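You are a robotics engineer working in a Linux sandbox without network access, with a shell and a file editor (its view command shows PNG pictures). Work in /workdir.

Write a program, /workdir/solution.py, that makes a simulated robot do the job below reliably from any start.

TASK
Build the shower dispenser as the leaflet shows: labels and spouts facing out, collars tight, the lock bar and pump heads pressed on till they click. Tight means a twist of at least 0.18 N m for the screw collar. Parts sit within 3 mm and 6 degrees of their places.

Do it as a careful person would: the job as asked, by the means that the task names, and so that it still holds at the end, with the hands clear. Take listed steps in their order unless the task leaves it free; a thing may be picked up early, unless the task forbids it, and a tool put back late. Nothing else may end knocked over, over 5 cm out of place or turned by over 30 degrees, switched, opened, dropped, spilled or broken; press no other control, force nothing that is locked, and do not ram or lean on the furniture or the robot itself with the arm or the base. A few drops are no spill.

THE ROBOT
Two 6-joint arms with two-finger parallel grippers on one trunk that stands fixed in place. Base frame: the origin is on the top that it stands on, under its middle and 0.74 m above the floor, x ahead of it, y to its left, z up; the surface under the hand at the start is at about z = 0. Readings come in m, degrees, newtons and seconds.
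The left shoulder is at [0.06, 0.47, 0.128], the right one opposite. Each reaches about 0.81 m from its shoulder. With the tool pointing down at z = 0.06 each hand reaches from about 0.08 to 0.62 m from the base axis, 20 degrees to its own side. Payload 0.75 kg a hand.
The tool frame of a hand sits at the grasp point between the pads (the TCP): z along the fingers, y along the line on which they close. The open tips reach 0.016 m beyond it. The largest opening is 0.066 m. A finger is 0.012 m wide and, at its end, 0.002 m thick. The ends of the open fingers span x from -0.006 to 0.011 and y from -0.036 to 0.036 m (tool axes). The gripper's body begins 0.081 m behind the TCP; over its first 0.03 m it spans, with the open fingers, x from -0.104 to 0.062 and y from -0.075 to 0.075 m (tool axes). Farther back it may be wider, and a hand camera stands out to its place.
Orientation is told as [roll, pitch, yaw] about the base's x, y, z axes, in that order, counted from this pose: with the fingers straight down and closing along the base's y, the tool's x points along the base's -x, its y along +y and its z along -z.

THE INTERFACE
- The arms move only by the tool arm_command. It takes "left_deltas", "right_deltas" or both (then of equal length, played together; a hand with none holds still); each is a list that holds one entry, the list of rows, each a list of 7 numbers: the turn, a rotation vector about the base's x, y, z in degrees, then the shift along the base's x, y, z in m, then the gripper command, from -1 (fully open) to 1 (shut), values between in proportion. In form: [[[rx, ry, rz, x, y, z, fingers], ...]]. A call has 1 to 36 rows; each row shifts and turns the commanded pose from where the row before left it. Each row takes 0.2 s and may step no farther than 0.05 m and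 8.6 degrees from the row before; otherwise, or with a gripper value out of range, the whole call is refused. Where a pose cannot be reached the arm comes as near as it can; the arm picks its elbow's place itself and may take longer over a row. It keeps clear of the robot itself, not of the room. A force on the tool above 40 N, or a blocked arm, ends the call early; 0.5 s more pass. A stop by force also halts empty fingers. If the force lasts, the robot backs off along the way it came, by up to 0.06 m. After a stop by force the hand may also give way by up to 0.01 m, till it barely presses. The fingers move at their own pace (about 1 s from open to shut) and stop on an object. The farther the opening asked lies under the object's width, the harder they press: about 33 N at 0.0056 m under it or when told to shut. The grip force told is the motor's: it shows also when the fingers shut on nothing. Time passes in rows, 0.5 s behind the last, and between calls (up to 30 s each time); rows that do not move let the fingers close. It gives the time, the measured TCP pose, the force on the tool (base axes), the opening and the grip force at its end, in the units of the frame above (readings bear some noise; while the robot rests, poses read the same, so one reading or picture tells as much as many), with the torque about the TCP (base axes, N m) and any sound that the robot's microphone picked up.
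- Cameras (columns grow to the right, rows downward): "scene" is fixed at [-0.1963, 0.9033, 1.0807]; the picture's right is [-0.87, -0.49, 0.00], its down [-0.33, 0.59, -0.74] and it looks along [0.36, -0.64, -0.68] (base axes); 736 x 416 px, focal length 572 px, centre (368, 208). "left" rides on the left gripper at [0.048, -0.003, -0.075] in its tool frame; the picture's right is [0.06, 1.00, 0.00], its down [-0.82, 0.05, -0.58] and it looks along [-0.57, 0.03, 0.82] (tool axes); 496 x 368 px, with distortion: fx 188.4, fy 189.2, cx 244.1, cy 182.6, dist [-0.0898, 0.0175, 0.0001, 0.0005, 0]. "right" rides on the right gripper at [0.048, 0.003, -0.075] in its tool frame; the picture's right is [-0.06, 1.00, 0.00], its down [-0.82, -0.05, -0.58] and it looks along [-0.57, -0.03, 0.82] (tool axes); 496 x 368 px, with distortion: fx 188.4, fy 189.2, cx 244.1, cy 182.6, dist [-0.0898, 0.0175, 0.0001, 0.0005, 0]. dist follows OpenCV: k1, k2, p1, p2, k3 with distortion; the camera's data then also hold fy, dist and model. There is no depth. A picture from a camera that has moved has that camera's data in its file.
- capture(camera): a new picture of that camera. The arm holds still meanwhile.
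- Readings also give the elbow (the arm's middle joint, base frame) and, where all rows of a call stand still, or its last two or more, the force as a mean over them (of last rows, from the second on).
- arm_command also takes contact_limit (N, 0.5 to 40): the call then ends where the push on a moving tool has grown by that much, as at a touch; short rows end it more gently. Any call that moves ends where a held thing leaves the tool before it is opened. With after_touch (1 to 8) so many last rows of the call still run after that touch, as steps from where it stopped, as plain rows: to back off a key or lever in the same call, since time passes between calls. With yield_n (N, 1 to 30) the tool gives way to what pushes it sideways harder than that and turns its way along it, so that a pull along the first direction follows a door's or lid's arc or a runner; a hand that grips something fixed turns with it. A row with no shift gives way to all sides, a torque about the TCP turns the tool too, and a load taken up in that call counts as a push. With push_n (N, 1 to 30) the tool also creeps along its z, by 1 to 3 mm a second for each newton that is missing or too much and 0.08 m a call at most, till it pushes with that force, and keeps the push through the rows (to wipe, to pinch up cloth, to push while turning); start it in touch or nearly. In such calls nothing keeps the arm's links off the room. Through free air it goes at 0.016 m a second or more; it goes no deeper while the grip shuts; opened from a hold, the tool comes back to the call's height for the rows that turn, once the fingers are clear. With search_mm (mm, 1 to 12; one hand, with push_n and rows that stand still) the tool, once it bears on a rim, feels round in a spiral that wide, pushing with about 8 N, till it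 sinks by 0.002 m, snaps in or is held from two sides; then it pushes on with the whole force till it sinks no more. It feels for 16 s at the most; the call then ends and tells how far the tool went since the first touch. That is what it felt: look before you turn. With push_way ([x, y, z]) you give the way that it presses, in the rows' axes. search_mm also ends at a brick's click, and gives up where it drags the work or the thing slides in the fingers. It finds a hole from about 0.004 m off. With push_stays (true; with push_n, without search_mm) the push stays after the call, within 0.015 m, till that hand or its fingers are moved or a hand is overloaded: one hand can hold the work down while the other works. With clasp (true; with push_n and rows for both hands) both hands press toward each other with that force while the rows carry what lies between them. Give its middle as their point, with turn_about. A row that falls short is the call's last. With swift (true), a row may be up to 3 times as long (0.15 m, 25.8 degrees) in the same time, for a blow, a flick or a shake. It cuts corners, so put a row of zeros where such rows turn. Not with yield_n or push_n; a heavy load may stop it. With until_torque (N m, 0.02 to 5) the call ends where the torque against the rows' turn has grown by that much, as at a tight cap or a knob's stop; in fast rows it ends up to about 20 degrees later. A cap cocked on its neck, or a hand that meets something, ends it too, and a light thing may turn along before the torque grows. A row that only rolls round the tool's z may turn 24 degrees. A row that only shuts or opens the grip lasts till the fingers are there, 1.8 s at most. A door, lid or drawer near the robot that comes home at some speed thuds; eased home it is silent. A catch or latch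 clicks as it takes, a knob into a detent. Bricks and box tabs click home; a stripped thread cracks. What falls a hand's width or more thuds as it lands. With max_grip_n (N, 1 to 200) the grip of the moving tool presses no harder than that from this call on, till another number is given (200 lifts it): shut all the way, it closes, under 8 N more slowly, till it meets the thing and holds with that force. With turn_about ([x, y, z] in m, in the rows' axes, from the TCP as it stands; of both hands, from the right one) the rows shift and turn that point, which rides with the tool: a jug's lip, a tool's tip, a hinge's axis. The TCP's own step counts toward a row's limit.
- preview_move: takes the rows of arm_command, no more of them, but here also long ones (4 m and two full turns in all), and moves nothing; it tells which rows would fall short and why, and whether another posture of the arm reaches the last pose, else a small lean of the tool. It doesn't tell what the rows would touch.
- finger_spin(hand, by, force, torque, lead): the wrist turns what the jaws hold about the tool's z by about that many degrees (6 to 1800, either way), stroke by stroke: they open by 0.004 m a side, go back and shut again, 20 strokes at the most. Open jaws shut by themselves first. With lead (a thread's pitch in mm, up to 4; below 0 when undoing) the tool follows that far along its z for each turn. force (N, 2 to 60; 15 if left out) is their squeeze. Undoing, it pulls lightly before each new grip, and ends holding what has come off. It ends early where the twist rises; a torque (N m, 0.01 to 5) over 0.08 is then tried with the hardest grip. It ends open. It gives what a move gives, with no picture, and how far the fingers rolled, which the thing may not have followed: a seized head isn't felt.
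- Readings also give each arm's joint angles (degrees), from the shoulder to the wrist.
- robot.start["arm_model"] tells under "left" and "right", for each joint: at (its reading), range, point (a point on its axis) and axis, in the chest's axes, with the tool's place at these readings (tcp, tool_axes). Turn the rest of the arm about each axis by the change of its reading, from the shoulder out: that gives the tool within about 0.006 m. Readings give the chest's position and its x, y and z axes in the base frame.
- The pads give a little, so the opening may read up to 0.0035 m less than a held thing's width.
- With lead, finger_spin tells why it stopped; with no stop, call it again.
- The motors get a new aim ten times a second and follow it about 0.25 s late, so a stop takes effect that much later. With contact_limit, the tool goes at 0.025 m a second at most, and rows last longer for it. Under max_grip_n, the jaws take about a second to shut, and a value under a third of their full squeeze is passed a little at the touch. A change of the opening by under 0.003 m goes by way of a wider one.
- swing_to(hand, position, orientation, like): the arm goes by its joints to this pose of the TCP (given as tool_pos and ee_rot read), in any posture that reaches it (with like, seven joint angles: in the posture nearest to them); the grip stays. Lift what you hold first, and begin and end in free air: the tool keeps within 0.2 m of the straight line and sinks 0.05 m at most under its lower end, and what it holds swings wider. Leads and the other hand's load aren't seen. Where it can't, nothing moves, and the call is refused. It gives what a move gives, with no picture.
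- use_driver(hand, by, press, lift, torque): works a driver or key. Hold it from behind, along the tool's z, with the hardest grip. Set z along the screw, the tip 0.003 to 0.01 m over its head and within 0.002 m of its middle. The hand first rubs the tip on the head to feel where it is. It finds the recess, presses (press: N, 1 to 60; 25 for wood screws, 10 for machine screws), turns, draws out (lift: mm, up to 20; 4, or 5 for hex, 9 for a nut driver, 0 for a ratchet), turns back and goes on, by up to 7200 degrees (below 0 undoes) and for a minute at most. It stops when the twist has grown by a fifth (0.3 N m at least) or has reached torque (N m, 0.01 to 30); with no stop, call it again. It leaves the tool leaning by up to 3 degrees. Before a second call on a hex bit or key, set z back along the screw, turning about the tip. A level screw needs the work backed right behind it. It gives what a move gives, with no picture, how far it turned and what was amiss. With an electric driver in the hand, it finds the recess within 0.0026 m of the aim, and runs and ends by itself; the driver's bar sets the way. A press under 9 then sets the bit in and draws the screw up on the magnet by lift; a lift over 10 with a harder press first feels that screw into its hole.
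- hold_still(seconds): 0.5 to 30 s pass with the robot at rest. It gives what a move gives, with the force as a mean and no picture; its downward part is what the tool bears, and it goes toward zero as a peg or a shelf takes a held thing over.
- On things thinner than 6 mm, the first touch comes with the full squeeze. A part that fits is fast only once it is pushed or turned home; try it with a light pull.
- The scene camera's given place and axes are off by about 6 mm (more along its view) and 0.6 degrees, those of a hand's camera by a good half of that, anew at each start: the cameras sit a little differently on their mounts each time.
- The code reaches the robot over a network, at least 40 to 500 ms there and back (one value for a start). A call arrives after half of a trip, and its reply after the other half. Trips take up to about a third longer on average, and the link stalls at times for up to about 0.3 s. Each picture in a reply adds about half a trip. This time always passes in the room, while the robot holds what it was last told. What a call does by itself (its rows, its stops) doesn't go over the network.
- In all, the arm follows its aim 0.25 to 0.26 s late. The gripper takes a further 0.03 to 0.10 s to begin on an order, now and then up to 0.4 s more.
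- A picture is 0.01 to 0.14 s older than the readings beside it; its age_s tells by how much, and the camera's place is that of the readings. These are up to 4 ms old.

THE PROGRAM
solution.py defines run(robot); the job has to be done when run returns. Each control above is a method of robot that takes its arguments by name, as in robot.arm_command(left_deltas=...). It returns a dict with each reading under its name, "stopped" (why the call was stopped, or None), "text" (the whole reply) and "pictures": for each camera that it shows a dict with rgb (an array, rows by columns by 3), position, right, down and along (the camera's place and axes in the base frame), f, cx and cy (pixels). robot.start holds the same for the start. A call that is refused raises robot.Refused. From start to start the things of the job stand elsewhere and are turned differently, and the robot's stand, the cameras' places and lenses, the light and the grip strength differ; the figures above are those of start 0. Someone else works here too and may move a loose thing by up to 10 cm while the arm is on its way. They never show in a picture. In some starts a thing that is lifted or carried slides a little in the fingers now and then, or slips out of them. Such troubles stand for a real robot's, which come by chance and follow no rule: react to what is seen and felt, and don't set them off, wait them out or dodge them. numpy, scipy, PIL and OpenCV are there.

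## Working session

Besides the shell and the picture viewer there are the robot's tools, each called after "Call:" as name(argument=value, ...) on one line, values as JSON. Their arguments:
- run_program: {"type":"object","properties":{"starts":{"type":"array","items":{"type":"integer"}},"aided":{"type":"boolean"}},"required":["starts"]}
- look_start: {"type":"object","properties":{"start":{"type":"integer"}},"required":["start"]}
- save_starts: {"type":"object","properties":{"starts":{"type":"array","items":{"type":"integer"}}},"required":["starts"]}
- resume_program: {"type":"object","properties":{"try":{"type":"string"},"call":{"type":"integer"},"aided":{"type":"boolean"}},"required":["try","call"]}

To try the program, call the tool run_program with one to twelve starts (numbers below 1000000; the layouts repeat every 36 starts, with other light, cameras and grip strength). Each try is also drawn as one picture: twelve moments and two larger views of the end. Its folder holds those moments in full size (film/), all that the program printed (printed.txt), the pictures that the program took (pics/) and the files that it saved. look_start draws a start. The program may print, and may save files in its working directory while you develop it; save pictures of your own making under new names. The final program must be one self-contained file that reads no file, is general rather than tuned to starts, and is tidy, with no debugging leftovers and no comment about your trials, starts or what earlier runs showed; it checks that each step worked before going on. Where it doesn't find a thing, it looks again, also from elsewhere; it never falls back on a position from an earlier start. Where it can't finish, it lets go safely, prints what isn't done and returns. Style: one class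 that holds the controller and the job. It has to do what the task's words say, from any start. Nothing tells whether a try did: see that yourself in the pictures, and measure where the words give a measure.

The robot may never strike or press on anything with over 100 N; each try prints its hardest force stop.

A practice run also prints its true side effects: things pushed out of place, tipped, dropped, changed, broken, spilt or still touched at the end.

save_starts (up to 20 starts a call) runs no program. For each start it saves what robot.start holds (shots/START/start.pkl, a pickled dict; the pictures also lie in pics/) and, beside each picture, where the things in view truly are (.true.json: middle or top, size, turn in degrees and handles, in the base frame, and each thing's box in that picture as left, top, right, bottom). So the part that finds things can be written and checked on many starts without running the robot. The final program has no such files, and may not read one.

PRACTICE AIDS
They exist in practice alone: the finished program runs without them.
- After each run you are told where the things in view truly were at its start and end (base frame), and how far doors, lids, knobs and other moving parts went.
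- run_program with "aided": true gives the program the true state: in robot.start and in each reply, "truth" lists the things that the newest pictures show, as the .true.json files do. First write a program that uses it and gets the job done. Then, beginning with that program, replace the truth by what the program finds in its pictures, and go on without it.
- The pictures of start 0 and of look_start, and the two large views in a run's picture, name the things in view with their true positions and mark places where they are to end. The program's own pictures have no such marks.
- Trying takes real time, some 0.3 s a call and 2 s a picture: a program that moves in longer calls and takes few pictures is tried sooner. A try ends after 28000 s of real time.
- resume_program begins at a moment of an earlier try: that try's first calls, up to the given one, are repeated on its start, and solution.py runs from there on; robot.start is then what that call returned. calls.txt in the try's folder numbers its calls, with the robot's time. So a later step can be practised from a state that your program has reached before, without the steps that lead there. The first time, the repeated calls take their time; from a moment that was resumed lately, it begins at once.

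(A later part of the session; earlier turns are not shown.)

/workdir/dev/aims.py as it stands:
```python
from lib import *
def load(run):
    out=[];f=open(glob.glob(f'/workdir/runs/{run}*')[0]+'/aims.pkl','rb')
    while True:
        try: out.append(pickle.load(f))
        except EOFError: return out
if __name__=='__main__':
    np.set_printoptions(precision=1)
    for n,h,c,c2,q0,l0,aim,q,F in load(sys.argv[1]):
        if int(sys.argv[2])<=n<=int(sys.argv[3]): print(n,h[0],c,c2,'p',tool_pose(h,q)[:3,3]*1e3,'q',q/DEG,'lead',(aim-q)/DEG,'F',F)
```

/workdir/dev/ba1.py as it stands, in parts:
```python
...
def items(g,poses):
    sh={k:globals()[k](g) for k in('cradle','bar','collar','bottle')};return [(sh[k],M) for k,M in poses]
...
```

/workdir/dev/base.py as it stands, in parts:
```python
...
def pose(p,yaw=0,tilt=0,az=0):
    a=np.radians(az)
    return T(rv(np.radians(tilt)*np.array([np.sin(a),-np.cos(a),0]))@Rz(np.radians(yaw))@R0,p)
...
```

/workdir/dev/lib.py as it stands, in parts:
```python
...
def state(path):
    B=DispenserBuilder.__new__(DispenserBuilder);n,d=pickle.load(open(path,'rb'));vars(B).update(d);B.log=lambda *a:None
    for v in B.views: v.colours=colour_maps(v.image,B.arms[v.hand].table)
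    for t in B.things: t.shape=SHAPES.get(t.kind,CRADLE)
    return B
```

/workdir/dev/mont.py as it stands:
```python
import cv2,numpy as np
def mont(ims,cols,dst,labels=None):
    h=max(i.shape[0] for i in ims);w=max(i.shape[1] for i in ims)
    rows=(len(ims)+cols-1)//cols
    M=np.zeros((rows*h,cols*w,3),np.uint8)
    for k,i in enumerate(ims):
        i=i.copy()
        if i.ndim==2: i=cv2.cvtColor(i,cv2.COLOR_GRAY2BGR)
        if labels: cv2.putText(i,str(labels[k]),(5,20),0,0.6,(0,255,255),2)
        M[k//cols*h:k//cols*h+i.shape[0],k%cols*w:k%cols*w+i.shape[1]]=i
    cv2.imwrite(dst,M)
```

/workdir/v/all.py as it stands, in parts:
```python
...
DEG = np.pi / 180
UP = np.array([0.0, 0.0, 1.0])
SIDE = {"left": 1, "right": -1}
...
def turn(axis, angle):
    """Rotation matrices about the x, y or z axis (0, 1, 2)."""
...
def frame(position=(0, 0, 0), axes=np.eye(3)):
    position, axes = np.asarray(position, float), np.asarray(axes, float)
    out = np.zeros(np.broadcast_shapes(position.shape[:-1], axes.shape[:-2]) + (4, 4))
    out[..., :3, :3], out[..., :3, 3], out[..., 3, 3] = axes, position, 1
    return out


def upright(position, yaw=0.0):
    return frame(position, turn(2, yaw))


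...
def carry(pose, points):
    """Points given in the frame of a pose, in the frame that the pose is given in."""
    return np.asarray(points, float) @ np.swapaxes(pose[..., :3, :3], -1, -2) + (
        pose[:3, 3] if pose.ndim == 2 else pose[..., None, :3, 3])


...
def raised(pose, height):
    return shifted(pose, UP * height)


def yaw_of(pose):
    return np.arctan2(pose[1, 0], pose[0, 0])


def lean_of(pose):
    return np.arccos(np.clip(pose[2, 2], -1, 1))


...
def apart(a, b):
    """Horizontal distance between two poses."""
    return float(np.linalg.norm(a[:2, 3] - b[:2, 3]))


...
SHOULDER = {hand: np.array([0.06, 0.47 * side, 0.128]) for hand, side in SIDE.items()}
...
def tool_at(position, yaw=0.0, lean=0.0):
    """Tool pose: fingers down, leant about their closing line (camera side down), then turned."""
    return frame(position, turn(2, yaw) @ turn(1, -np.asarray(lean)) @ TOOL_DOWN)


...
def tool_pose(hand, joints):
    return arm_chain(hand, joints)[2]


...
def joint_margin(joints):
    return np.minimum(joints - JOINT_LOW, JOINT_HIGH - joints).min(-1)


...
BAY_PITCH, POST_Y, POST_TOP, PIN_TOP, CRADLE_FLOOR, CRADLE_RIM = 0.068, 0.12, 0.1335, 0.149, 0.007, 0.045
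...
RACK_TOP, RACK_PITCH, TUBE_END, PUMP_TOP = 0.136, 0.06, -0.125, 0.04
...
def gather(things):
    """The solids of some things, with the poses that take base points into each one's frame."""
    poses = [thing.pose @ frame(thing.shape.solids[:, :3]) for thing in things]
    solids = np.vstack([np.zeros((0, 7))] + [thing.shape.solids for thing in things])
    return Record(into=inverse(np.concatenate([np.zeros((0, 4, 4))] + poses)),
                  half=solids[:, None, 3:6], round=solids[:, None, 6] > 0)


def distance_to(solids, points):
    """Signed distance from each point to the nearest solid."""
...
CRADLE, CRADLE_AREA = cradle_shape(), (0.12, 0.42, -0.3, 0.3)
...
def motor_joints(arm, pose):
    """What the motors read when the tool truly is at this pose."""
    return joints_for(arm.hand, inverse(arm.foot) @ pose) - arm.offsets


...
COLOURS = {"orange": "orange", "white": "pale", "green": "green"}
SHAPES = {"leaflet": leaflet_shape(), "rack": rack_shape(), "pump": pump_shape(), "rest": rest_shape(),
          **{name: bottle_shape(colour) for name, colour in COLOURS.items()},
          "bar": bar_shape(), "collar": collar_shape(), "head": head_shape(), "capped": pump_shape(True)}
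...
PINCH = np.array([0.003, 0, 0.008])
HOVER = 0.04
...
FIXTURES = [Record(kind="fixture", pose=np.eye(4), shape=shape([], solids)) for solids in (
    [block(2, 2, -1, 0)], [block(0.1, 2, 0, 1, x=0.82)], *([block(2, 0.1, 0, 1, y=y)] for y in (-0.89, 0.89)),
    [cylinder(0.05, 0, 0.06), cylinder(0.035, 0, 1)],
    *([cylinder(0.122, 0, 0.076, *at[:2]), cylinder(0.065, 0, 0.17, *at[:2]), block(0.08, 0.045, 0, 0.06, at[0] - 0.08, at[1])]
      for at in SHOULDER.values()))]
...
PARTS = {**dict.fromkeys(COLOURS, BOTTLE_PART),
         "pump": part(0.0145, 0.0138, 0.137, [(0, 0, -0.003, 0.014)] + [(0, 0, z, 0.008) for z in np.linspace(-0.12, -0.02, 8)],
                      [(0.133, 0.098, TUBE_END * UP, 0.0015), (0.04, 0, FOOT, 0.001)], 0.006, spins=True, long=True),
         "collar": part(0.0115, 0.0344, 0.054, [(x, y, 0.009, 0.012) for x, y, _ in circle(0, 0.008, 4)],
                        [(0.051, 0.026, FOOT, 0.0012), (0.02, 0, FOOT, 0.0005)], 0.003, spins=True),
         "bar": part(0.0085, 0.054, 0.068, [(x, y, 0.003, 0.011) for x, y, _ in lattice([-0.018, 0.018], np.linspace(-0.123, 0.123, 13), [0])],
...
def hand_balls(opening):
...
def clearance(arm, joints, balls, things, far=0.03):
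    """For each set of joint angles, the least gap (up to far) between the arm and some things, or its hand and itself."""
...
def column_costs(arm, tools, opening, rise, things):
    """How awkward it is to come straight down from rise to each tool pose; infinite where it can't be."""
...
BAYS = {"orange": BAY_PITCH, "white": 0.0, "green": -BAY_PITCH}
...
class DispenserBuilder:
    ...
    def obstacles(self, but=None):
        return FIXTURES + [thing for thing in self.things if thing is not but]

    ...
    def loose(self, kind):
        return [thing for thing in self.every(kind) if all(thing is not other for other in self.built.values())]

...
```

View /workdir/v/a.png

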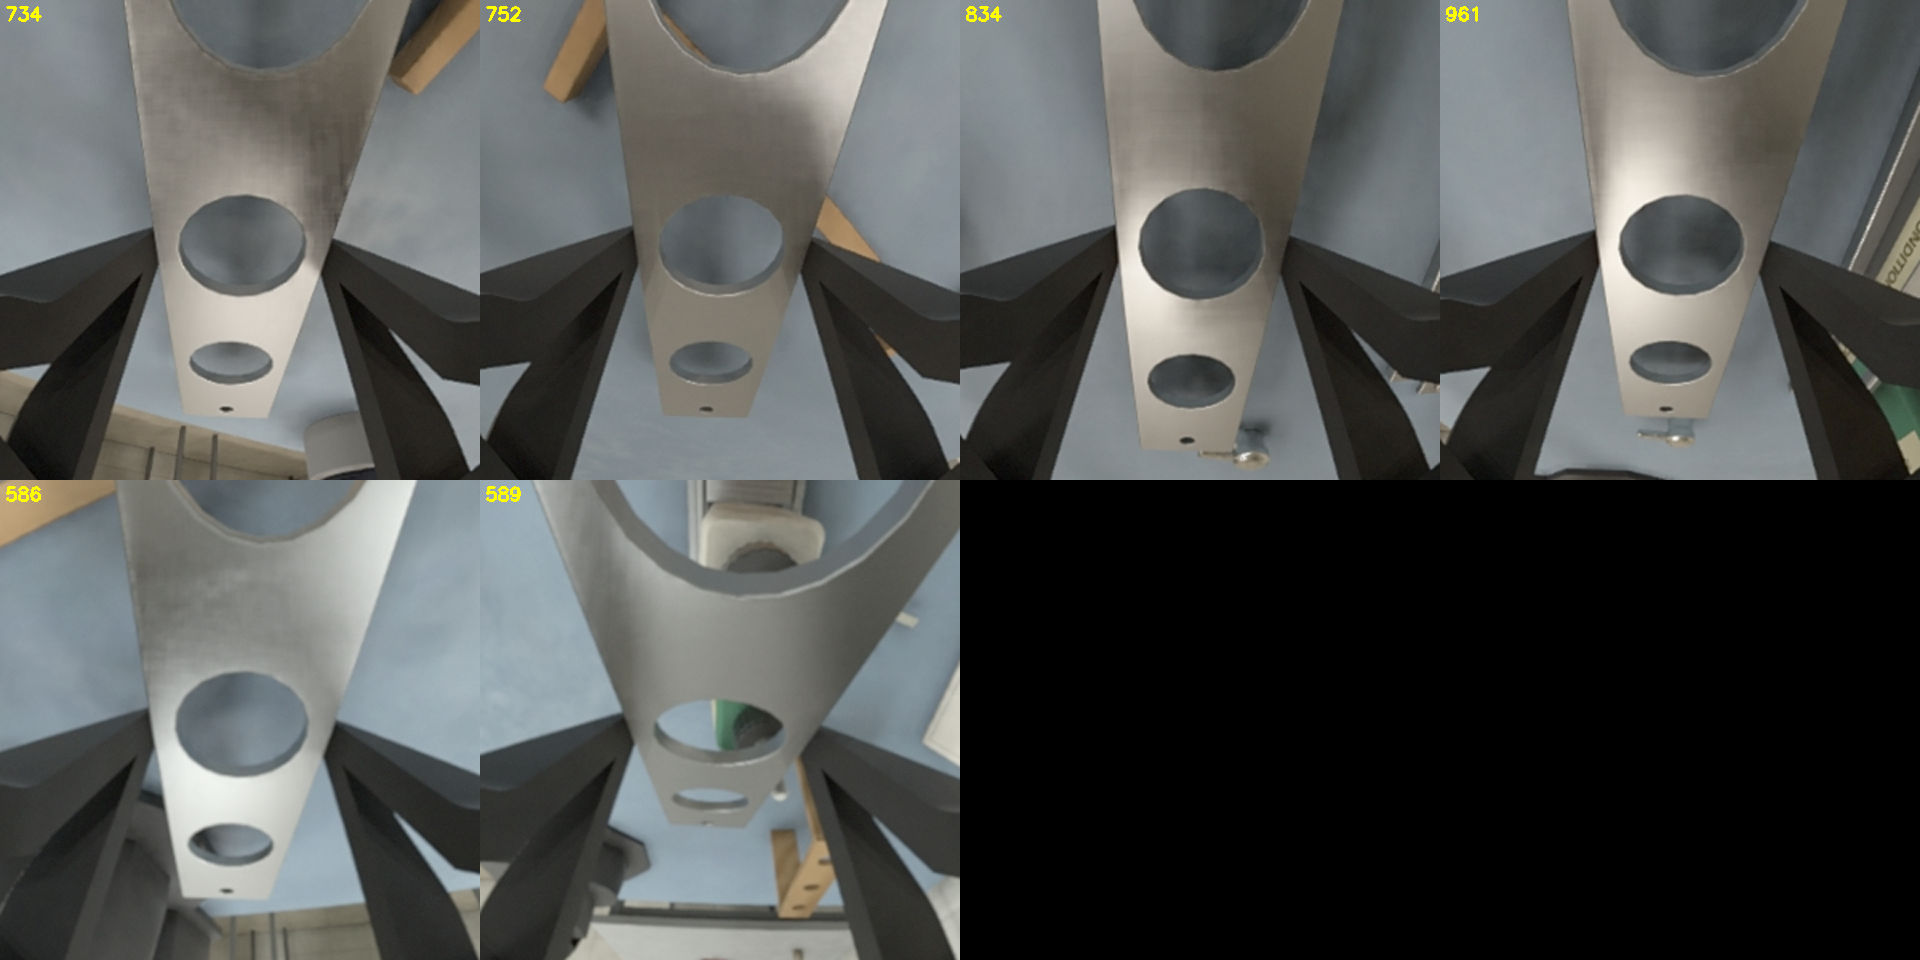

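```bash
cd /workdir/dev; cat > t.py <<'E'
from aims import *
np.set_printoptions(precision=0)
A=load('027_start18')
for s in (735,815,835,962):
    b=[a for a in A if a[0]<s][-1];c=[a for a in A if a[0]>s][0]
    for nm,q in (('before',b[7]),('after',c[4])):
        P=tool_pose('left',q);print(s,nm,c[0],P[:3,3]*1e3,'yaw %.0f lean %.0f'%(yaw_of(P)/DEG,180-lean_of(P)/DEG),q/DEG,'x',(P[:3,0]*100),'y',P[:3,1]*100)
for run,a,b in (('027_start10',583,589),('025_start10',615,625)):
  for n,h,c,c2,q0,l0,aim,q,F in load(run):
    if a<=n<=b: P=tool_pose(h,q);print(n,c2,P[:3,3]*1e3,'yaw %.0f lean %.0f'%(yaw_of(P)/DEG,180-lean_of(P)/DEG),q/DEG,'x',(P[:3,0]*100),'y',P[:3,1]*100,F)
E
python3 t.py; grep -h "add rest" ../runs/027_start{10,18}/log.txt; grep -c "add rest" ../runs/02[57]_*/log.txt; grep -h "add bar" ../runs/02[357]_*/log.txt | awk '$1<70' | cut -c1-100
```

```text
735 before 738 [140. 231.  45.] yaw 30 lean 9 [-64.  -9. 138. -12.  50.  93.] x [ 85.  50. -15.] y [ 51. -86.   1.]
735 after 738 [140. 230. 216.] yaw 30 lean 9 [-65. -22. 115.  -9.  85.  86.] x [ 86.  49. -15.] y [ 50. -87.   2.]
815 before 818 [200. -11. 237.] yaw 81 lean 12 [-72.  21.  60.  -4.  87.  26.] x [ 15.  97. -21.] y [ 99. -15.   3.]
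815 after 818 [149. -32. 181.] yaw 81 lean 12 [-79.  22.  69.  -3.  77.  20.] x [ 14.  97. -21.] y [ 99. -14.   3.]
835 before 838 [152. -32.  39.] yaw 82 lean 1 [-80.  36.  74.  -0.  70.  19.] x [14. 99. -2.] y [ 99. -14.   1.]
835 after 838 [152. -36. 196.] yaw 82 lean 2 [-80.  33.  48.   0.  98.  18.] x [14. 99. -3.] y [ 99. -14.   1.]
962 before 965 [184.  10.  43.] yaw 84 lean 10 [-73.  24.  94.  -5.  53.  25.] x [ 10.  98. -18.] y [ 99. -10.   1.]
962 after 965 [183.   9. 254.] yaw 84 lean 10 [-74.  18.  62.  -3.  91.  22.] x [ 10.  98. -18.] y [100. -10.   1.]
583 lower [164. 323.  20.] yaw -12 lean 12 [-48.  -9. 146.  -8.  54. 149.] x [ 96. -19. -21.] y [-20. -98.  -2.] [ 1. -0.  3.]
585 glide [166. 322.  48.] yaw -12 lean 13 [-47. -14. 143.  -7.  62. 149.] x [ 95. -20. -22.] y [-21. -98.  -2.] [-1. -1. -7.]
587 sweep [169. 322. 218.] yaw -14 lean 13 [-47. -26. 118.  -7.  99. 147.] x [ 95. -23. -22.] y [-24. -97.  -1.] [-0. -0. -6.]
588 sweep [290. -18. 217.] yaw 93 lean 10 [-62.  37.  37.  -8. 100.  24.] x [ -5.  99. -16.] y [100.   4.  -8.] [-10.  11.  -5.]
615 glide [169. 322.  32.] yaw -12 lean 12 [-47. -11. 145.  -7.  57. 149.] x [ 96. -20. -20.] y [-20. -98.  -2.] [ 0. -0.  3.]
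616 lower [164. 323.  25.] yaw -11 lean 13 [-48. -10. 146.  -8.  56. 149.] x [ 96. -19. -22.] y [-20. -98.  -2.] [ 1. -0.  2.]
617 lower [164. 323.  21.] yaw -12 lean 12 [-48.  -9. 146.  -8.  55. 149.] x [ 96. -19. -21.] y [-20. -98.  -2.] [ 1. -1.  3.]
619 glide [167. 322.  50.] yaw -12 lean 12 [-47. -14. 143.  -7.  62. 148.] x [ 96. -20. -21.] y [-21. -98.  -2.] [ 0. -0. -8.]
620 sweep [170. 321. 221.] yaw -13 lean 12 [-47. -26. 118.  -6.  99. 146.] x [ 95. -22. -21.] y [-23. -97.  -2.] [-0.  0. -5.]
621 sweep [291. -18. 219.] yaw 93 lean 10 [-62.  38.  34.  -8. 102.  24.] x [ -5.  99. -15.] y [100.   4.  -8.] [-8. 10. -4.]
623 glide [291.  -4. 215.] yaw 93 lean 10 [-61.  33.  45.  -8.  96.  25.] x [ -4.  99. -16.] y [100.   3.  -8.] [  3. -14.   4.]
625 glide [291.  -4. 183.] yaw 93 lean 11 [-61.  31.  55.  -8.  88.  26.] x [ -5.  98. -17.] y [100.   4.  -8.] [  1. -11.   3.]
60 add rest [247.2 321.8  -0.7] -1 0 m0.73/322 
../runs/025_start1/log.txt:1
../runs/025_start10/log.txt:1
../runs/025_start12/log.txt:1
../runs/025_start3/log.txt:1
../runs/025_start5/log.txt:1
../runs/025_start7/log.txt:0
../runs/025_start8/log.txt:1
../runs/025_start9/log.txt:1
../runs/027_start10/log.txt:1
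../runs/027_start12/log.txt:1
../runs/027_start14/log.txt:0
../runs/027_start15/log.txt:1
../runs/027_start16/log.txt:0
../runs/027_start17/log.txt:1
../runs/027_start18/log.txt:0
../runs/027_start7/log.txt:0
60 add bar [294.3 333.7   8.3] 78 5 m0.87/704 T [0.295, 0.335, 0.012] y-12 t5 z0.0
60 add bar [297.9 298.8   7.2] 7 3 m0.94/729 T [0.293, 0.3, 0.01] y97 t3 z0.0
60 add bar [124.2 241.6   7.3] 61 5 m0.90/793 T [0.124, 0.241, 0.011] y-29 t5 z0.0
60 add bar [177.1 301.9   9.8] -84 15 m0.90/778 T [0.174, 0.299, 0.013] y-175 t15 z0.0
60 add bar [189.3 288.7   9. ] 80 13 m0.86/733 T [0.189, 0.288, 0.014] y-9 t14 z0.0
60 add bar [ 99.3 268.7  -0.9] -47 1 m0.92/749 T [0.095, 0.269, 0.003] y43 t0 z0.0
60 add bar [495.9 201.3   0.4] 13 0 m0.96/606 T [0.494, 0.204, 0.003] y-76 t0 z0.0
60 add bar [248.3 374.1  13.7] -5 0 m0.91/793 T [0.249, 0.371, 0.017] y-95 t0 z0.014
60 add bar [264.9 358.5  11. ] 7 5 m0.92/846 T [0.264, 0.357, 0.014] y97 t5 z0.0
60 add bar [174.1 315.8   2.2] 70 1 m0.86/615 T [0.167, 0.317, 0.006] y-19 t1 z0.0
60 add bar [149.9 152.1  -0.3] -25 1 m0.92/782 T [0.142, 0.15, 0.003] y-115 t0 z0.0
60 add bar [ 58.  233.   -0.3] 80 0 m0.95/726 T [0.057, 0.231, 0.003] y170 t0 z0.0
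60 add bar [ 99.  268.7  -0.7] -47 0 m0.95/746 T [0.095, 0.269, 0.003] y43 t0 z0.0
60 add bar [248.2 374.   13.7] -5 0 m0.92/793 T [0.249, 0.371, 0.017] y-95 t0 z0.014
60 add bar [148.3 248.3  11.9] -9 15 m0.86/804 T [0.149, 0.249, 0.015] y-99 t15 z0.0
60 add bar [176.6 301.4  10.1] -62 5 m0.90/766 T [0.178, 0.301, 0.014] y28 t5 z0.0
60 add bar [174.4 315.6   2.2] 70 1 m0.84/612 T [0.167, 0.317, 0.006] y-19 t1 z0.0
60 add bar [149.9 151.9  -0.3] -25 1 m0.92/779 T [0.142, 0.15, 0.003] y-115 t0 z0.0
60 add bar [235.5 242.5  13.3] 0 1 m0.89/1046 T [0.239, 0.243, 0.017] y91 t0 z0.014
60 add bar [159.8  46.3   8.1] -37 4 m0.91/821 T [0.165, 0.046, 0.011] y-126 t4 z0.0
60 add bar [230.7 263.9  11.1] 8 3 m0.92/1039 T [0.236, 0.264, 0.015] y98 t3 z0.004
60 add bar [474.1 194.7   0.1] -8 0 m0.98/832 T [0.481, 0.193, 0.003] y82 t0 z0.0
60 add bar [139.2 232.7   2.1] -59 1 m0.90/791 T [0.141, 0.233, 0.005] y30 t1 z0.0
60 add bar [247.8 374.5  14.3] -5 0 m0.90/795 T [0.249, 0.371, 0.017] y-95 t0 z0.014
```

```bash
cd /workdir/dev; ls . ../shots | tr '\n' ' '; cat > t.py <<'E'
from lib import *
B=state('/workdir/runs/027_start10/end.state');B.restless=0
for t in B.things: print(t.kind,t.pose[:3,3]*1e3,round(yaw_of(t.pose)/DEG))
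for h in B.loose('head'):
    things=B.obstacles(h)+[Record(shape=h.shape,pose=h.pose)]
    leans=np.array([0,10,20,30,40,50,60,-15,-30,-45]);yaws=np.arange(0,360,12)
    G=tool_at(.013*UP,yaws[None]*DEG,leans[:,None]*DEG)@frame(-PINCH)
    for hand,arm in B.arms.items():
        c=column_costs(arm,raised(h.pose,max(-h.pose[2,3],0))@G.reshape(-1,4,4),.043,HOVER,things[:-1]).reshape(len(leans),-1)
        print(hand,h.pose[:3,3],[(int(leans[i]),int(yaws[j]),round(float(c[i,j]),1)) for i,j in zip(*np.where(np.isfinite(c)))])
E
python3 t.py
```

```text
.: aims.py ba.py ba0.py ba1.py ba2.py base.py cal.py dbg.py dim.py dims.py drift.py ed.py eng.py ex1.py ex10.py ex2.py ex3.py ex4.py ex5.py ex6.py ex7.py ex8.py ex9.py f1.py fd.py hc.py hcol.py hh.py hl.py hp.py hp2.py hp3.py k1.py kin.py lib.py ll.py mk.py mont.py rs.py sh.py src_023 t.py t2.py up.py v1.py z.py zoom.py  ../shots: 0 1 10 11 12 13 14 15 16 17 18 19 2 20 21 22 23 24 25 26 27 28 29 3 30 31 32 33 34 35 4 5 6 7 8 9 cradle [302.72  -3.22   0.  ] -1
leaflet [607.76  26.88   0.3 ] 5
rack [ 394.08 -294.65    0.24] -1
pump [302.54 -71.24 148.15] 41
pump [303.92  -3.96 149.3 ] 25
pump [303.46  66.22 148.66] 44
rest [247.16 321.82  -0.66] -1
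orange [303.76  64.8    6.96] -1
green [302.37 -71.49   7.15] -1
white [303.36  -3.19   7.94] 0
bar [302.5   -3.4  133.37] -1
collar [301.27 -71.4  136.68] -3
collar [302.95  -2.88 136.9 ] -3
collar [303.52  64.68 136.27] -2
head [303.2   65.15 176.09] -1
head [ 309.8  -226.89   -0.09] -110
head [ 380.55 -144.3    -0.19] -91
left [ 0.31 -0.23 -0.  ] []
right [ 0.31 -0.23 -0.  ] [(0, 252, 0.1), (0, 264, 1.8), (0, 312, 2.7), (20, 36, 3.2), (20, 48, 1.0), (20, 60, 0.7), (20, 72, 3.3), (20, 84, 2.1), (20, 96, 0.9), (20, 108, 0.5), (20, 120, 0.5), (20, 132, 0.7), (20, 144, 0.9), (20, 156, 1.0), (20, 168, 0.9), (30, 108, 1.1), (30, 120, 1.3), (30, 132, 1.9), (30, 180, 3.7), (40, 108, 1.9), (40, 120, 1.9), (40, 132, 2.6), (40, 180, 2.4), (50, 96, 2.9), (50, 108, 2.9), (50, 120, 2.9), (50, 132, 3.0), (50, 168, 3.6), (50, 180, 2.9), (60, 84, 4.1), (60, 96, 4.1), (60, 108, 4.4), (60, 120, 4.9), (60, 180, 5.0), (60, 192, 5.4), (-15, 252, 2.1), (-15, 264, 1.8), (-15, 276, 0.3), (-15, 288, 0.3), (-15, 300, 0.3), (-15, 312, 0.4), (-15, 324, 1.1), (-15, 348, 1.1), (-30, 0, 2.8), (-30, 288, 1.0), (-30, 300, 1.3), (-30, 312, 2.0), (-45, 0, 2.4), (-45, 276, 2.8), (-45, 288, 2.3), (-45, 300, 2.3), (-45, 312, 2.7)]
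left [ 0.38 -0.14 -0.  ] []
right [ 0.38 -0.14 -0.  ] [(20, 300, 1.5), (30, 288, 1.3), (30, 300, 2.1), (40, 276, 2.3), (40, 288, 2.9), (50, 264, 4.4), (-15, 120, 1.5), (-15, 132, 0.3), (-30, 120, 1.2), (-30, 132, 1.3), (-30, 144, 1.3)]
```

```bash
cd /workdir/dev; ls ../shots/10 ../shots/10/pics; cat > lay.py <<'E'
"layouts from the saved truths"
from lib import *
KN={'orange':'orange','white':'white','green':'green','dip tube':'pump','collar':'collar','head':'head','lock bar':'bar','leaflet':'leaflet'}
def layout(s):
    T={}
    for f in glob.glob(f'/workdir/shots/{s}/**/*.true.json',recursive=True):
        d=json.load(open(f));d=d if isinstance(d,list) else d.get('things',d)
        for x in d: T[x['name'],tuple(x['centre'])]=x
    out=[]
    for x in T.values():
        k=[v for a,v in KN.items() if a in x['name']][0];P=upright((*x['centre'][:2],0),(x['yaw']+90)*DEG)
        if k=='head': P=P@frame((.0123,0,0))
        if k=='bar': P=raised(P,x['centre'][2]-.003)
        if k=='pump': P=raised(P,RACK_TOP)
        out.append(Record(kind=k,shape=SHAPES[k],pose=P,seat=None))
    y=np.mean([t.pose[1,3] for t in out if t.kind=='pump']);y=round((y+.29)/.05)*.05
    return out,y
def mk(k,P): return Record(kind=k,shape=SHAPES.get(k,CRADLE),pose=P,seat=None)
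def unit_at(y,level=4):
    C=upright((.3,y,0));o=[mk('cradle',C),mk('rack',upright((.395,y-.29,0)))]
    for b,d in BAYS.items():
        o+=[mk(k,C@frame((0,d,z))) for k,z in ((b,.007),('pump',.148),('collar',.137),('head',.175))[:level]]
    if level>3: o.append(mk('bar',C@frame(POST_TOP*UP)))
    return o
ARMS={h:Record(hand=h,offsets=np.zeros(6),foot=np.eye(4)) for h in SIDE}
E
cat > t.py <<'E'
from lay import *
leans=np.array([0,10,20,30,40,50,60,-15,-30])
def feas(h,things,yaws,op=.043,c=(0,0,.013),leans=leans,side=0):
    G=(tool_at(c,np.array(yaws)[None]*DEG,leans[:,None]*DEG)@frame((0,0,0),turn(0,side*DEG))@frame(-PINCH)).reshape(-1,4,4)
    return min(column_costs(a,h.pose@G,op,HOVER,things+[h]).min() for a in ARMS.values())
def sets(h,o):
    r=[feas(h,o,[k+y for k in (0,180) for y in ys]) for ys in ((-24,-12,0,12,24),(-36,36),(-48,48))]
    r.append(feas(h,o,[k+y for k in (90,270) for y in (-12,0,12)],.066,(-.0123,0,.013)))
    r.append(min(feas(h,o,[k+y for k in (0,180) for y in (-24,-12,0,12,24)],side=s) for s in (-15,15)))
    return np.array(r)
for s in range(36):
    L,y=layout(s);H=[t for t in L if t.kind=='head']
    for h in H:
        r=sets(h,FIXTURES+unit_at(y)+[t for t in L if t is not h and t.kind in('head','leaflet')])
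        if r[0]>3: print(s,len(H),y,h.pose[:2,3],r)
rng=np.random.default_rng(0);R=[]
while len(R)<250:
    y=rng.choice([-.1,0,.1]);o=FIXTURES+unit_at(y);h=mk('head',upright((rng.uniform(.1,.5),y+rng.uniform(-.45,.1),0),rng.uniform(0,7)))
    if distance_to(gather(o[1:]),carry(h.pose,[(-.0123,0,.01)]))[0]>.04: R.append(np.isfinite(sets(h,o)))
R=np.array(R);print([(c,round(1-R[:,c].any(1).mean(),3)) for c in ([0],[0,1],[0,1,2],[0,1,3],[0,1,4],[0,1,2,3,4])])
E
time python3 t.py
```

```text
../shots/10:
pics
start.pkl

../shots/10/pics:
000_left.json
000_left.png
000_left.true.json
000_right.json
000_right.png
000_right.true.json
000_scene.json
000_scene.png
000_scene.true.json
0 2 0.15000000000000002 [ 0.42 -0.1 ] [ inf  inf  inf 2.25  inf]
5 3 -0.15000000000000002 [ 0.36 -0.27] [ inf 1.96 1.21 2.91 3.94]
7 3 -0.05 [ 0.08 -0.33] [3.48 0.93 0.25 2.36 6.4 ]
8 3 -0.05 [ 0.36 -0.09] [ inf 3.55 1.55 1.1  3.14]
8 3 -0.05 [ 0.35 -0.2 ] [4.61  inf  inf  inf 7.33]
10 3 0.0 [ 0.38 -0.14] [ inf 1.44 0.25 1.14  inf]
19 3 -0.05 [0.34 0.01] [inf inf inf inf inf]
23 3 -0.15000000000000002 [ 0.33 -0.25] [inf inf inf inf inf]
29 3 0.1 [ 0.34 -0.13] [ inf  inf 2.68 1.04  inf]
31 3 0.0 [ 0.39 -0.21] [4.95  inf  inf  inf 5.73]
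[([0], np.float64(0.036)), ([0, 1], np.float64(0.02)), ([0, 1, 2], np.float64(0.012)), ([0, 1, 3], np.float64(0.0)), ([0, 1, 4], np.float64(0.016)), ([0, 1, 2, 3, 4], np.float64(0.0))]
real	3m8.080s
user	3m3.388s
sys	0m1.184s
```

```bash
cd /workdir/dev; cat > t.py <<'E'
from lay import *
ims=[]
for s in (19,23,8,0):
    L,y=layout(s);print(s,y,[(t.kind,(t.pose[:2,3]*1e3).round().tolist(),round(yaw_of(t.pose)/DEG)) for t in L if t.kind in('head','pump')])
    ims.append(cv2.resize(cv2.imread(f'../shots/{s}/pics/000_scene.png')[60:330,150:560],None,fx=2.2,fy=2.2,interpolation=cv2.INTER_CUBIC))
mont(ims,2,'/workdir/v/a.png',['19','23','8','0'])
E
python3 t.py
```

```text
19 -0.05 [('pump', [345.0, -280.0], 0), ('pump', [345.0, -340.0], 0), ('pump', [345.0, -400.0], 0), ('head', [344.0, 15.0], -94), ('head', [62.0, -119.0], -103), ('head', [153.0, -171.0], 63)]
23 -0.15000000000000002 [('pump', [345.0, -380.0], 0), ('pump', [345.0, -440.0], 0), ('pump', [345.0, -500.0], 0), ('head', [279.0, -438.0], -131), ('head', [367.0, -595.0], -132), ('head', [331.0, -251.0], -85)]
8 -0.05 [('pump', [345.0, -280.0], 0), ('pump', [345.0, -340.0], 0), ('pump', [345.0, -400.0], 0), ('head', [188.0, -233.0], 177), ('head', [362.0, -87.0], -90), ('head', [353.0, -200.0], -167)]
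0 0.15000000000000002 [('pump', [345.0, -80.0], 0), ('pump', [345.0, -140.0], 0), ('pump', [345.0, -200.0], 0), ('head', [419.0, -102.0], -120), ('head', [71.0, 103.0], 16)]
```

View /workdir/v/a.png

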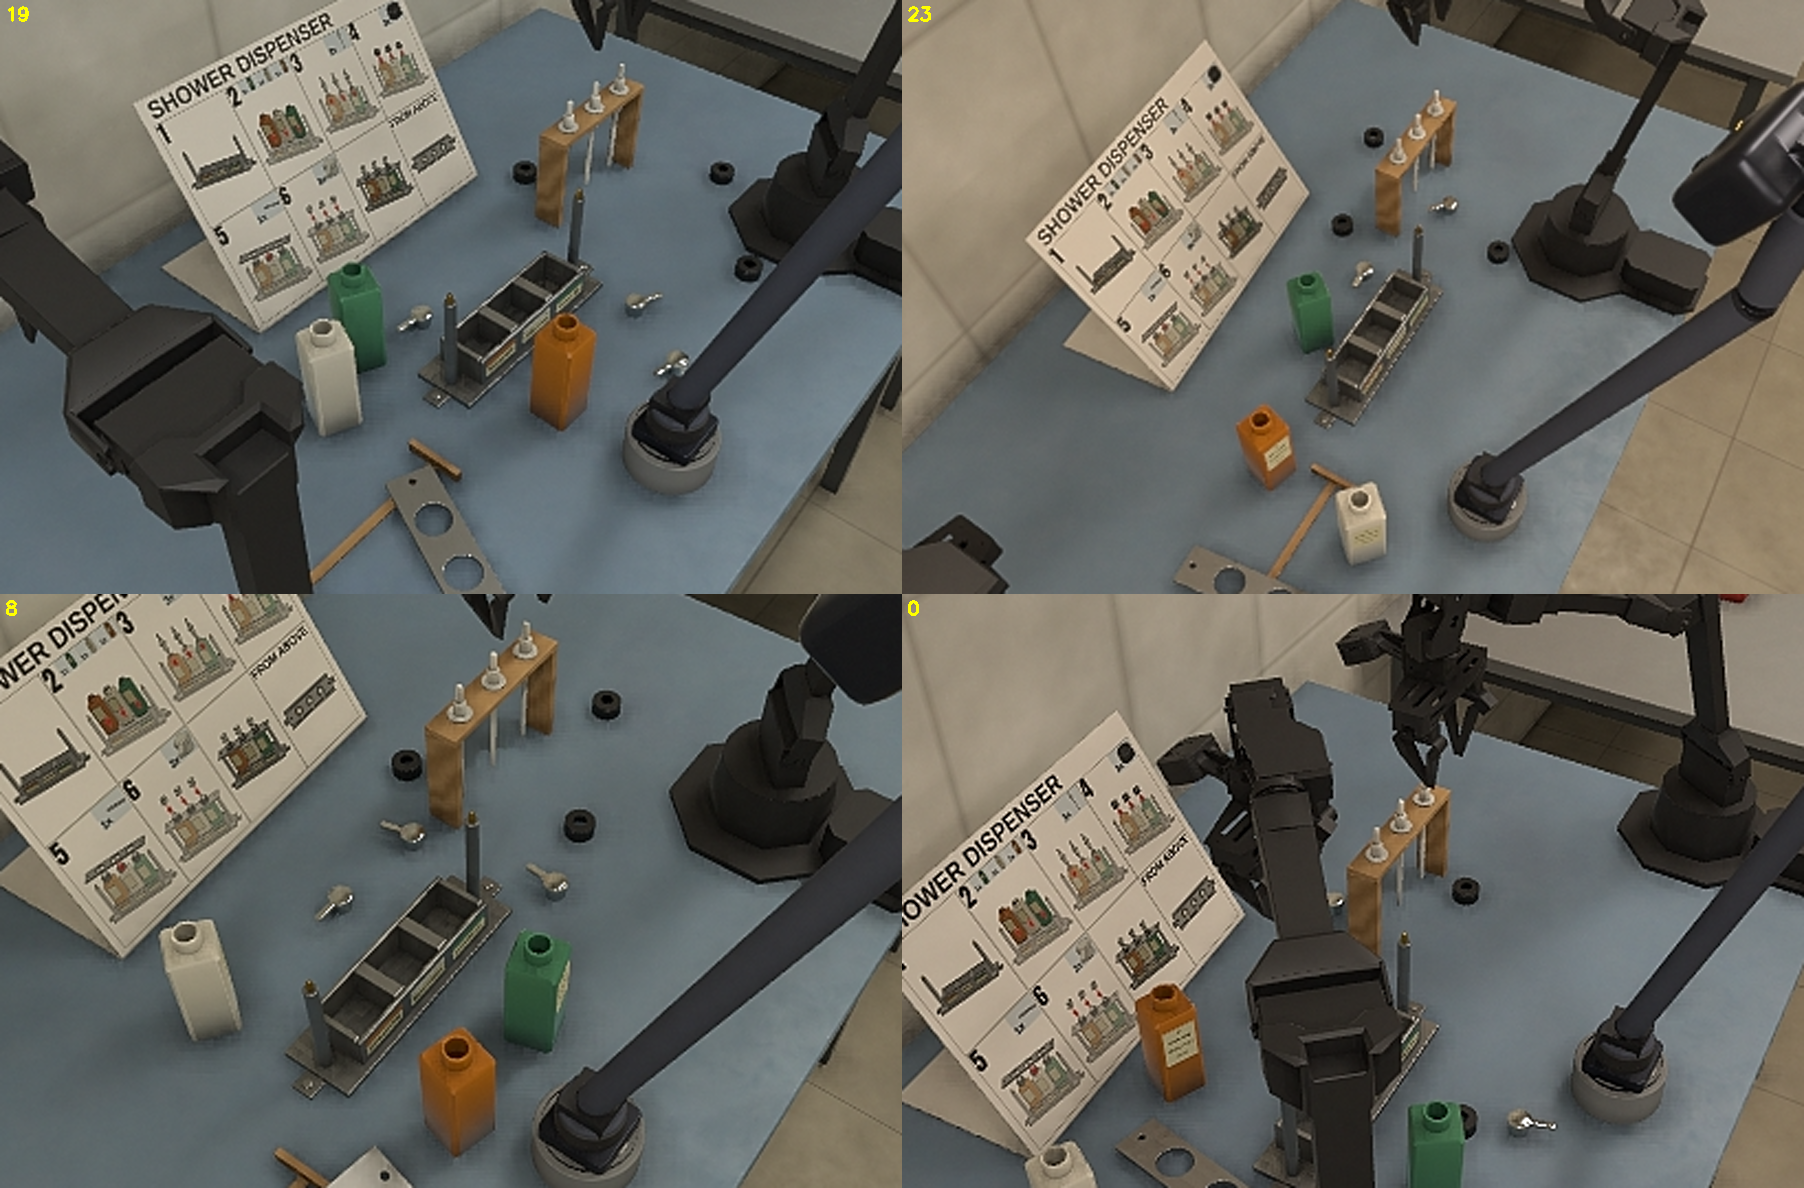

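```bash
cd /workdir/dev; python3 - <<'E'
s=open('lay.py').read()
s=s.replace("y=np.mean([t.pose[1,3] for t in out if t.kind=='pump']);y=round((y+.29)/.05)*.05","y=np.mean([t.pose[:2,3] for t in out if t.kind=='pump'],0);y=((y+(-.095,.29))/.05).round()*.05")
s=s.replace("C=upright((.3,y,0));o=[mk('cradle',C),mk('rack',upright((.395,y-.29,0)))]","C=upright((*y,0));o=[mk('cradle',C),mk('rack',C@frame((.095,-.29,0)))]")
open('lay.py','w').write(s)
E
cat > t.py <<'E'
from lay import *
leans=np.array([0,10,20,30,40,50,60,-15,-30])
def feas(h,things,yaws,op=.043,c=(0,0,.013),leans=leans,side=0):
    G=(tool_at(c,np.array(yaws)[None]*DEG,leans[:,None]*DEG)@frame((0,0,0),turn(0,side*DEG))@frame(-PINCH)).reshape(-1,4,4)
    return min(column_costs(a,h.pose@G,op,HOVER,things+[h]).min() for a in ARMS.values())
def sets(h,o):
    r=[feas(h,o,[k+y for k in (0,180) for y in ys]) for ys in ((-24,-12,0,12,24),(-36,36),(-48,48))]
    r.append(feas(h,o,[k+y for k in (90,270) for y in (-12,0,12)],.066,(-.0123,0,.013)))
    return np.array(r)
def std(t,o):
    P=PARTS[t.kind];return min(column_costs(a,t.pose@P.grasps,P.opening,HOVER,o+[t]).min() for a in ARMS.values())
for s in range(36):
    L,y=layout(s);H=[t for t in L if t.kind=='head']
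    for h in H:
        r=sets(h,FIXTURES+unit_at(y)+[t for t in L if t is not h and t.kind in('head','leaflet')])
        if r[0]>2: print(s,len(H),y,h.pose[:2,3],r)
    for t in L:
        if t.kind in COLOURS: o=unit_at(y,0)+[u for u in L if u is not t]
        elif t.kind in('collar','bar'): o=unit_at(y,2)+[u for u in L if u is not t and u.kind in(t.kind,'bar','head','leaflet')]
        else: continue
        c=std(t,FIXTURES+o)
        if c>2: print(s,t.kind,y,t.pose[:3,3],round(c,1))
E
time python3 t.py
```

```text
2 collar [ 0.25 -0.05] [ 0.2  -0.44  0.  ] 2.4
7 3 [ 0.3  -0.05] [ 0.08 -0.33] [3.48 0.93 0.25 2.36]
10 3 [0.3 0. ] [ 0.38 -0.14] [ inf 1.44 0.25 1.14]
23 collar [ 0.25 -0.15] [ 0.17 -0.39  0.  ] inf
28 2 [0.3 0. ] [ 0.22 -0.1 ] [2.82 0.6  0.27 0.29]
29 3 [0.3 0.1] [ 0.34 -0.13] [ inf  inf 2.68 1.04]
real	1m2.395s
user	1m1.062s
sys	0m0.736s
```

```bash
cd /workdir/dev; cat > t.py <<'E'
from lay import *
np.set_printoptions(precision=1)
L,y=layout(23);t=[t for t in L if t.kind=='collar' and t.pose[0,3]<.2 and t.pose[1,3]<-.35][0];print(t.pose[:3,3]*1e3,np.linalg.norm(t.pose[:2,3]-SHOULDER['right'][:2]))
print([(u.kind,(u.pose[:2,3]*1e3).round()) for u in L if apart(u.pose,t.pose)<.2])
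o=FIXTURES+unit_at(y,2)+[u for u in L if u.kind in('collar','head','leaflet')]
arm=ARMS['right'];P=PARTS['collar']
leans=np.arange(-40,61,10);yaws=np.arange(0,360,15)
G=(tool_at(.0115*UP,yaws[None]*DEG,leans[:,None]*DEG)@frame(-PINCH)).reshape(-1,4,4)
T=upright(t.pose[:3,3])@G
hs=np.array([0,.012,.026,.04]);J=motor_joints(arm,frame(T[:,None,:3,3]+hs[:,None]*UP,T[:,None,:3,:3]))
m=joint_margin(J).min(1)/DEG
gs=[clearance(arm,J.reshape(-1,6),hand_balls(P.opening),oo).reshape(len(T),-1).min(1)*1e3 for oo in ([],FIXTURES[-1:],[u for u in o[7:] if u is not t])]
g=np.min(gs,0);ok=np.flatnonzero(m>0);ok=ok[np.argsort(-g[ok])][:14]
for k in ok: print(leans[k//24],yaws[k%24],'margin %.1f'%m[k],[round(x[k],1) for x in gs],J[k,0]/DEG)
E
time python3 t.py; cat ex10.py | head -50
```

```text
[ 168. -390.    0.] 0.13440238093129153
[('pump', array([ 345., -380.])), ('pump', array([ 345., -440.])), ('collar', array([ 168., -390.])), ('head', array([ 279., -438.]))]
-20 30 margin 21.7 [np.float64(30.0), np.float64(3.1), np.float64(8.4)] [ 34.2  -8.9 148.3   1.7  60.6   3.1]
-10 30 margin 16.1 [np.float64(30.0), np.float64(-0.3), np.float64(15.6)] [ 35.1 -17.8 153.9   1.1  53.9   4.3]
-30 30 margin 27.1 [np.float64(30.0), np.float64(2.3), np.float64(-0.5)] [ 33.6  -0.3 142.9   2.   67.4   2.4]
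-10 45 margin 16.0 [np.float64(30.0), np.float64(-1.6), np.float64(-4.0)] [ 38.4 -17.9 154.   -1.4  53.9  -5.6]
-20 15 margin 21.1 [np.float64(30.0), np.float64(-4.0), np.float64(-3.2)] [ 28.9  -9.5 148.9   5.4  60.1  10.4]
-40 30 margin 32.2 [np.float64(30.0), np.float64(1.8), np.float64(-4.4)] [ 33.2   8.  137.8   2.2  74.2   1.9]
0 30 margin 10.3 [np.float64(29.0), np.float64(-9.3), np.float64(27.2)] [ 36.4 -27.2 159.7   0.   47.5   6.4]
30 180 margin 1.7 [np.float64(30.0), np.float64(-9.6), np.float64(29.7)] [  20.9   -3.5  146.    11.2   66.3 -166.3]
30 255 margin 2.5 [np.float64(30.0), np.float64(-10.3), np.float64(22.1)] [ 53.   -3.7 146.3 -11.8  66.1 165.5]
-10 15 margin 15.7 [np.float64(30.0), np.float64(-10.6), np.float64(14.1)] [ 31.7 -18.3 154.3   3.6  53.6  14.4]
0 45 margin 10.3 [np.float64(29.3), np.float64(-10.7), np.float64(16.3)] [ 36.7 -27.2 159.7  -0.   47.5  -8.3]
-40 0 margin 29.5 [np.float64(30.0), np.float64(-11.2), np.float64(-11.0)] [ 18.2   6.2 140.5  12.1  72.2  10.3]
-10 60 margin 15.7 [np.float64(30.0), np.float64(-11.9), np.float64(-6.2)] [ 41.8 -18.3 154.3  -3.9  53.6 -15.7]
-20 0 margin 19.9 [np.float64(30.0), np.float64(-12.8), np.float64(-5.2)] [ 23.7 -10.6 150.1   9.2  59.3  17.7]
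import pickle
def run(robot):
    B=DispenserBuilder(robot);arm=B.arms['right'];r=np.random.default_rng(1);out=[]
    q0=joints_for('right',tool_at((.34,-.47,.25),0));B.anchor(arm,q0);P0=tool_pose('right',q0)
    while len(out)<500:
        h=r.uniform(-60,115)*DEG;d=r.uniform(.11,.27);z=r.choice([.02,.03,.06,.15,.22])
        T=tool_at(np.r_[SHOULDER['right'][:2]+d*np.array([np.cos(h),np.sin(h)]),z],r.uniform(-np.pi,np.pi),r.choice([0,10,20,30,40,50,60,-15,-30])*DEG)
        q=joints_for('right',T)
        if not joint_margin(q)>3*DEG: continue
        qm=q.copy();qm[1:5]=q0[1:5];qs=np.vstack([np.linspace(q0,qm,5),np.linspace(qm,q,4)[1:]]);Ps=tool_pose('right',qs)
        g=float(1-2*r.choice([.043,.066])/OPEN)
        rows=[[*(s[:3]/DEG).tolist(),*s[3:].tolist(),g] for s in (step_between(a,b) for a,b in zip(Ps,Ps[1:]))]
        try: t=robot.preview_move(right_deltas=[rows])['text']
        except robot.Refused as e: t='REFUSED '+str(e)
        out.append((q,g,t))
    pickle.dump(out,open('pv.pkl','wb'))
real	0m1.646s
user	0m1.420s
sys	0m0.192s
```

```bash
cd /workdir/dev; cat > t.py <<'E'
from lay import *
np.set_printoptions(precision=1)
leans=np.array([0,10,20,30,40,50,60,-10,-20,-30])
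def feas(h,things,yaws,op=.043,c=(0,0,.013),leans=leans,side=0):
    G=(tool_at(c,np.array(yaws)[None]*DEG,leans[:,None]*DEG)@frame((0,0,0),turn(0,side*DEG))@frame(-PINCH)).reshape(-1,4,4)
    return np.min([column_costs(a,h.pose@G,op,HOVER,things) for a in ARMS.values()],0).reshape(len(leans),-1)
L,y=layout(29);h=[t for t in L if t.kind=='head' and apart(t.pose,upright((.34,-.13,0)))<.02][0]
o=FIXTURES+unit_at(y)+[t for t in L if t is not h and t.kind in('head','leaflet')]
Y=np.arange(0,360,6)
for oo in (o,o+[h]):
    c=feas(h,oo,Y);print([(int(Y[j]),int(leans[c[:,j].argmin()]),round(float(c[:,j].min()),1)) for j in range(len(Y)) if np.isfinite(c[:,j]).any()])
print(h.pose[:3,3]*1e3,yaw_of(h.pose)/DEG)
E
time python3 t.py
```

```text
[(60, -20, 0.6), (66, -20, 1.0), (72, -20, 0.5), (78, -20, 0.5), (84, -20, 0.5), (90, -20, 0.5), (96, -20, 0.5), (102, -20, 0.5), (108, -20, 0.5), (114, -20, 0.6), (120, -20, 0.6), (126, -20, 0.7), (132, -20, 2.4), (228, 30, 2.7), (246, 30, 4.0), (252, 30, 1.8), (258, 30, 1.1), (264, 30, 1.1), (270, 30, 1.1), (276, 30, 1.0), (282, 30, 1.0), (288, 30, 1.0), (294, 30, 1.2), (300, 30, 1.5), (306, 30, 1.8)]
[(126, -20, 1.5), (132, -20, 2.4), (228, 30, 2.7)]
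[ 337.2 -130.7    0. ] 89.0
real	0m3.126s
user	0m2.470s
sys	0m0.378s
```

```bash
cd /workdir; grep -H "slipped\|missed\|not where" runs/0[12]*/printed.txt | sed 's/runs.//;s/.printed.txt:Setback://' | sort | uniq -c | cut -c1-90; grep -h -B3 "left the tool" runs/02[0-5]*/log.txt | cut -c1-140 | head -40
```

```text
      1 020_start11/printed.txt:    raise Setback(f"the {thing.kind} is not where it was")
      1 020_start11/printed.txt:<run_path>.Setback: the head is not where it was
      3 021_start11 the pump is not where it was put
      2 021_start13 the pump is not where it was put
      1 021_start13 the white slipped out of the fingers
      1 021_start3 the pump is not where it was
      3 021_start3 the pump is not where it was put
      1 022_start11 the head is not where it was put
      1 022_start3 the bar is not where it was
      1 023_start0 the collar is not where it was
      1 023_start2 the bar slipped out of the fingers
      1 023_start2 the head is not where it was
      2 023_start5 the collar is not where it was
      2 023_start5 the collar is not where it was put
      1 023_start7 the collar is not where it was
      1 023_start7 the fingers missed the collar
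      1 025_start1 the orange slipped out of the fingers
      1 025_start10 the bar slipped out of the fingers
      1 025_start10 the collar is not where it was
      2 025_start5 the head is not where it was
      1 025_start9 the head is not where it was
      1 027_start12 the green is not where it was put
      1 027_start15 the head is not where it was
      1 027_start15 the orange is not where it was put
      2 027_start16 the head is not where it was
      4 027_start18 the bar slipped out of the fingers
63 pick sight orange m0.97/40 [0.  0.  0.2] [-0.9 -0.2 -0.2]
66 at (0.5 0.7)
67 width 25.4
69   # arm_command {'stopped': 'stopped in row 1 (left hand): the held thing left the tool; the commanded pose is now the measured one', 'st
--
383    T (ew collar [0.25, 0.118, 0.146] -46.0 0 [0.137, 0.155]) (ew collar [0.25, 0.05, 0.147] -174.0 0 [0.138, 0.156]) (ew collar [0.253, 
383 saved collars t 822 cpu 79
383 move bar left 44.7 (0 1) (0 1) True
385   # arm_command {'stopped': 'stopped in row 18 (right hand): the held thing left the tool; the commanded pose is now the measured one', 
--
428 roll 251 250 [ 1.7 -1.  -2.7] [ 1.8 -3.6  6.4] tq 0.22 lead 1.8
431 roll -251 -251 [0.1 0.2 0.4] [-0.7  2.7 -1.9] tq -0.04 lead -0.1
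433 shut 33.0 16.1
434   # arm_command {'stopped': 'stopped in row 21 (left hand): the held thing left the tool'}
--
436 roll 36 36 [3.8 3.9 0.3] [-2.7  9.4  1. ] tq 0.07 lead -0.3
439 roll -162 -160 [ -7.9 -10.4   1.2] [-1.5 -7.1 -4.1] tq -0.35 lead -2.3
445 shut 32.8 13.1
446   # arm_command {'stopped': 'stopped in row 20 (left hand): the held thing left the tool'}
--
541 held bar m0.80/80 [-0.1  0.2  0. ] [-0.   0.3  0.2] T [0.253, -0.012, 0.206] y90 t1 z0.203
541 sight/approach cradle m0.72/40 [ 0.   0.  -0.1] [-0.1 -0.5  0.1] 
543 held bar m0.82/80 [ 0.1 -0.  -0. ] [-0.   0.  -0.2] T [0.252, -0.051, 0.2] y90 t0 z0.196
544   # arm_command {'stopped': 'stopped in row 6 (left hand): the held thing left the tool'}
--
537   # arm_command {'stopped': 'stopped in row 17 (right hand): the torque grew by the amount asked'}
537 roll 249 112 [-1.5 -2.6  0.6] [-1.9 -2.8  2.2] tq -0.12 lead 0.0
538 shut 25.6 32.0
539   # arm_command {'stopped': 'stopped in row 24 (right hand): the held thing left the tool'}
--
379 roll -250 -250 [0.9 0.7 0.5] [0.5 1.  0.6] tq 0.01 lead -0.4
380 sight/grip_collar collar m0.28/44 [ 0.1 -0.1 -1.7] [-2.1 -0.5 -0.8] T [0.3, -0.032, 0.146] y-51 t0 z0.137 136.4
384 shut 33.3 12.7
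385   # arm_command {'stopped': 'stopped in row 27 (right hand): the held thing left the tool'}
--
565 roll -237 -236 [1.5 0.7 0.4] [3.6 2.8 1.2] tq 0.01 lead -0.3
566 sight/grip_collar collar m0.65/53 [ 0.5  0.  -2.4] [-0.4 -0.8  0.1] T [0.3, -0.168, 0.146] y66 t0 z0.137 137.2
573 shut 32.6 12.6
574   # arm_command {'stopped': 'stopped in row 19 (right hand): the held thing left the tool'}
```

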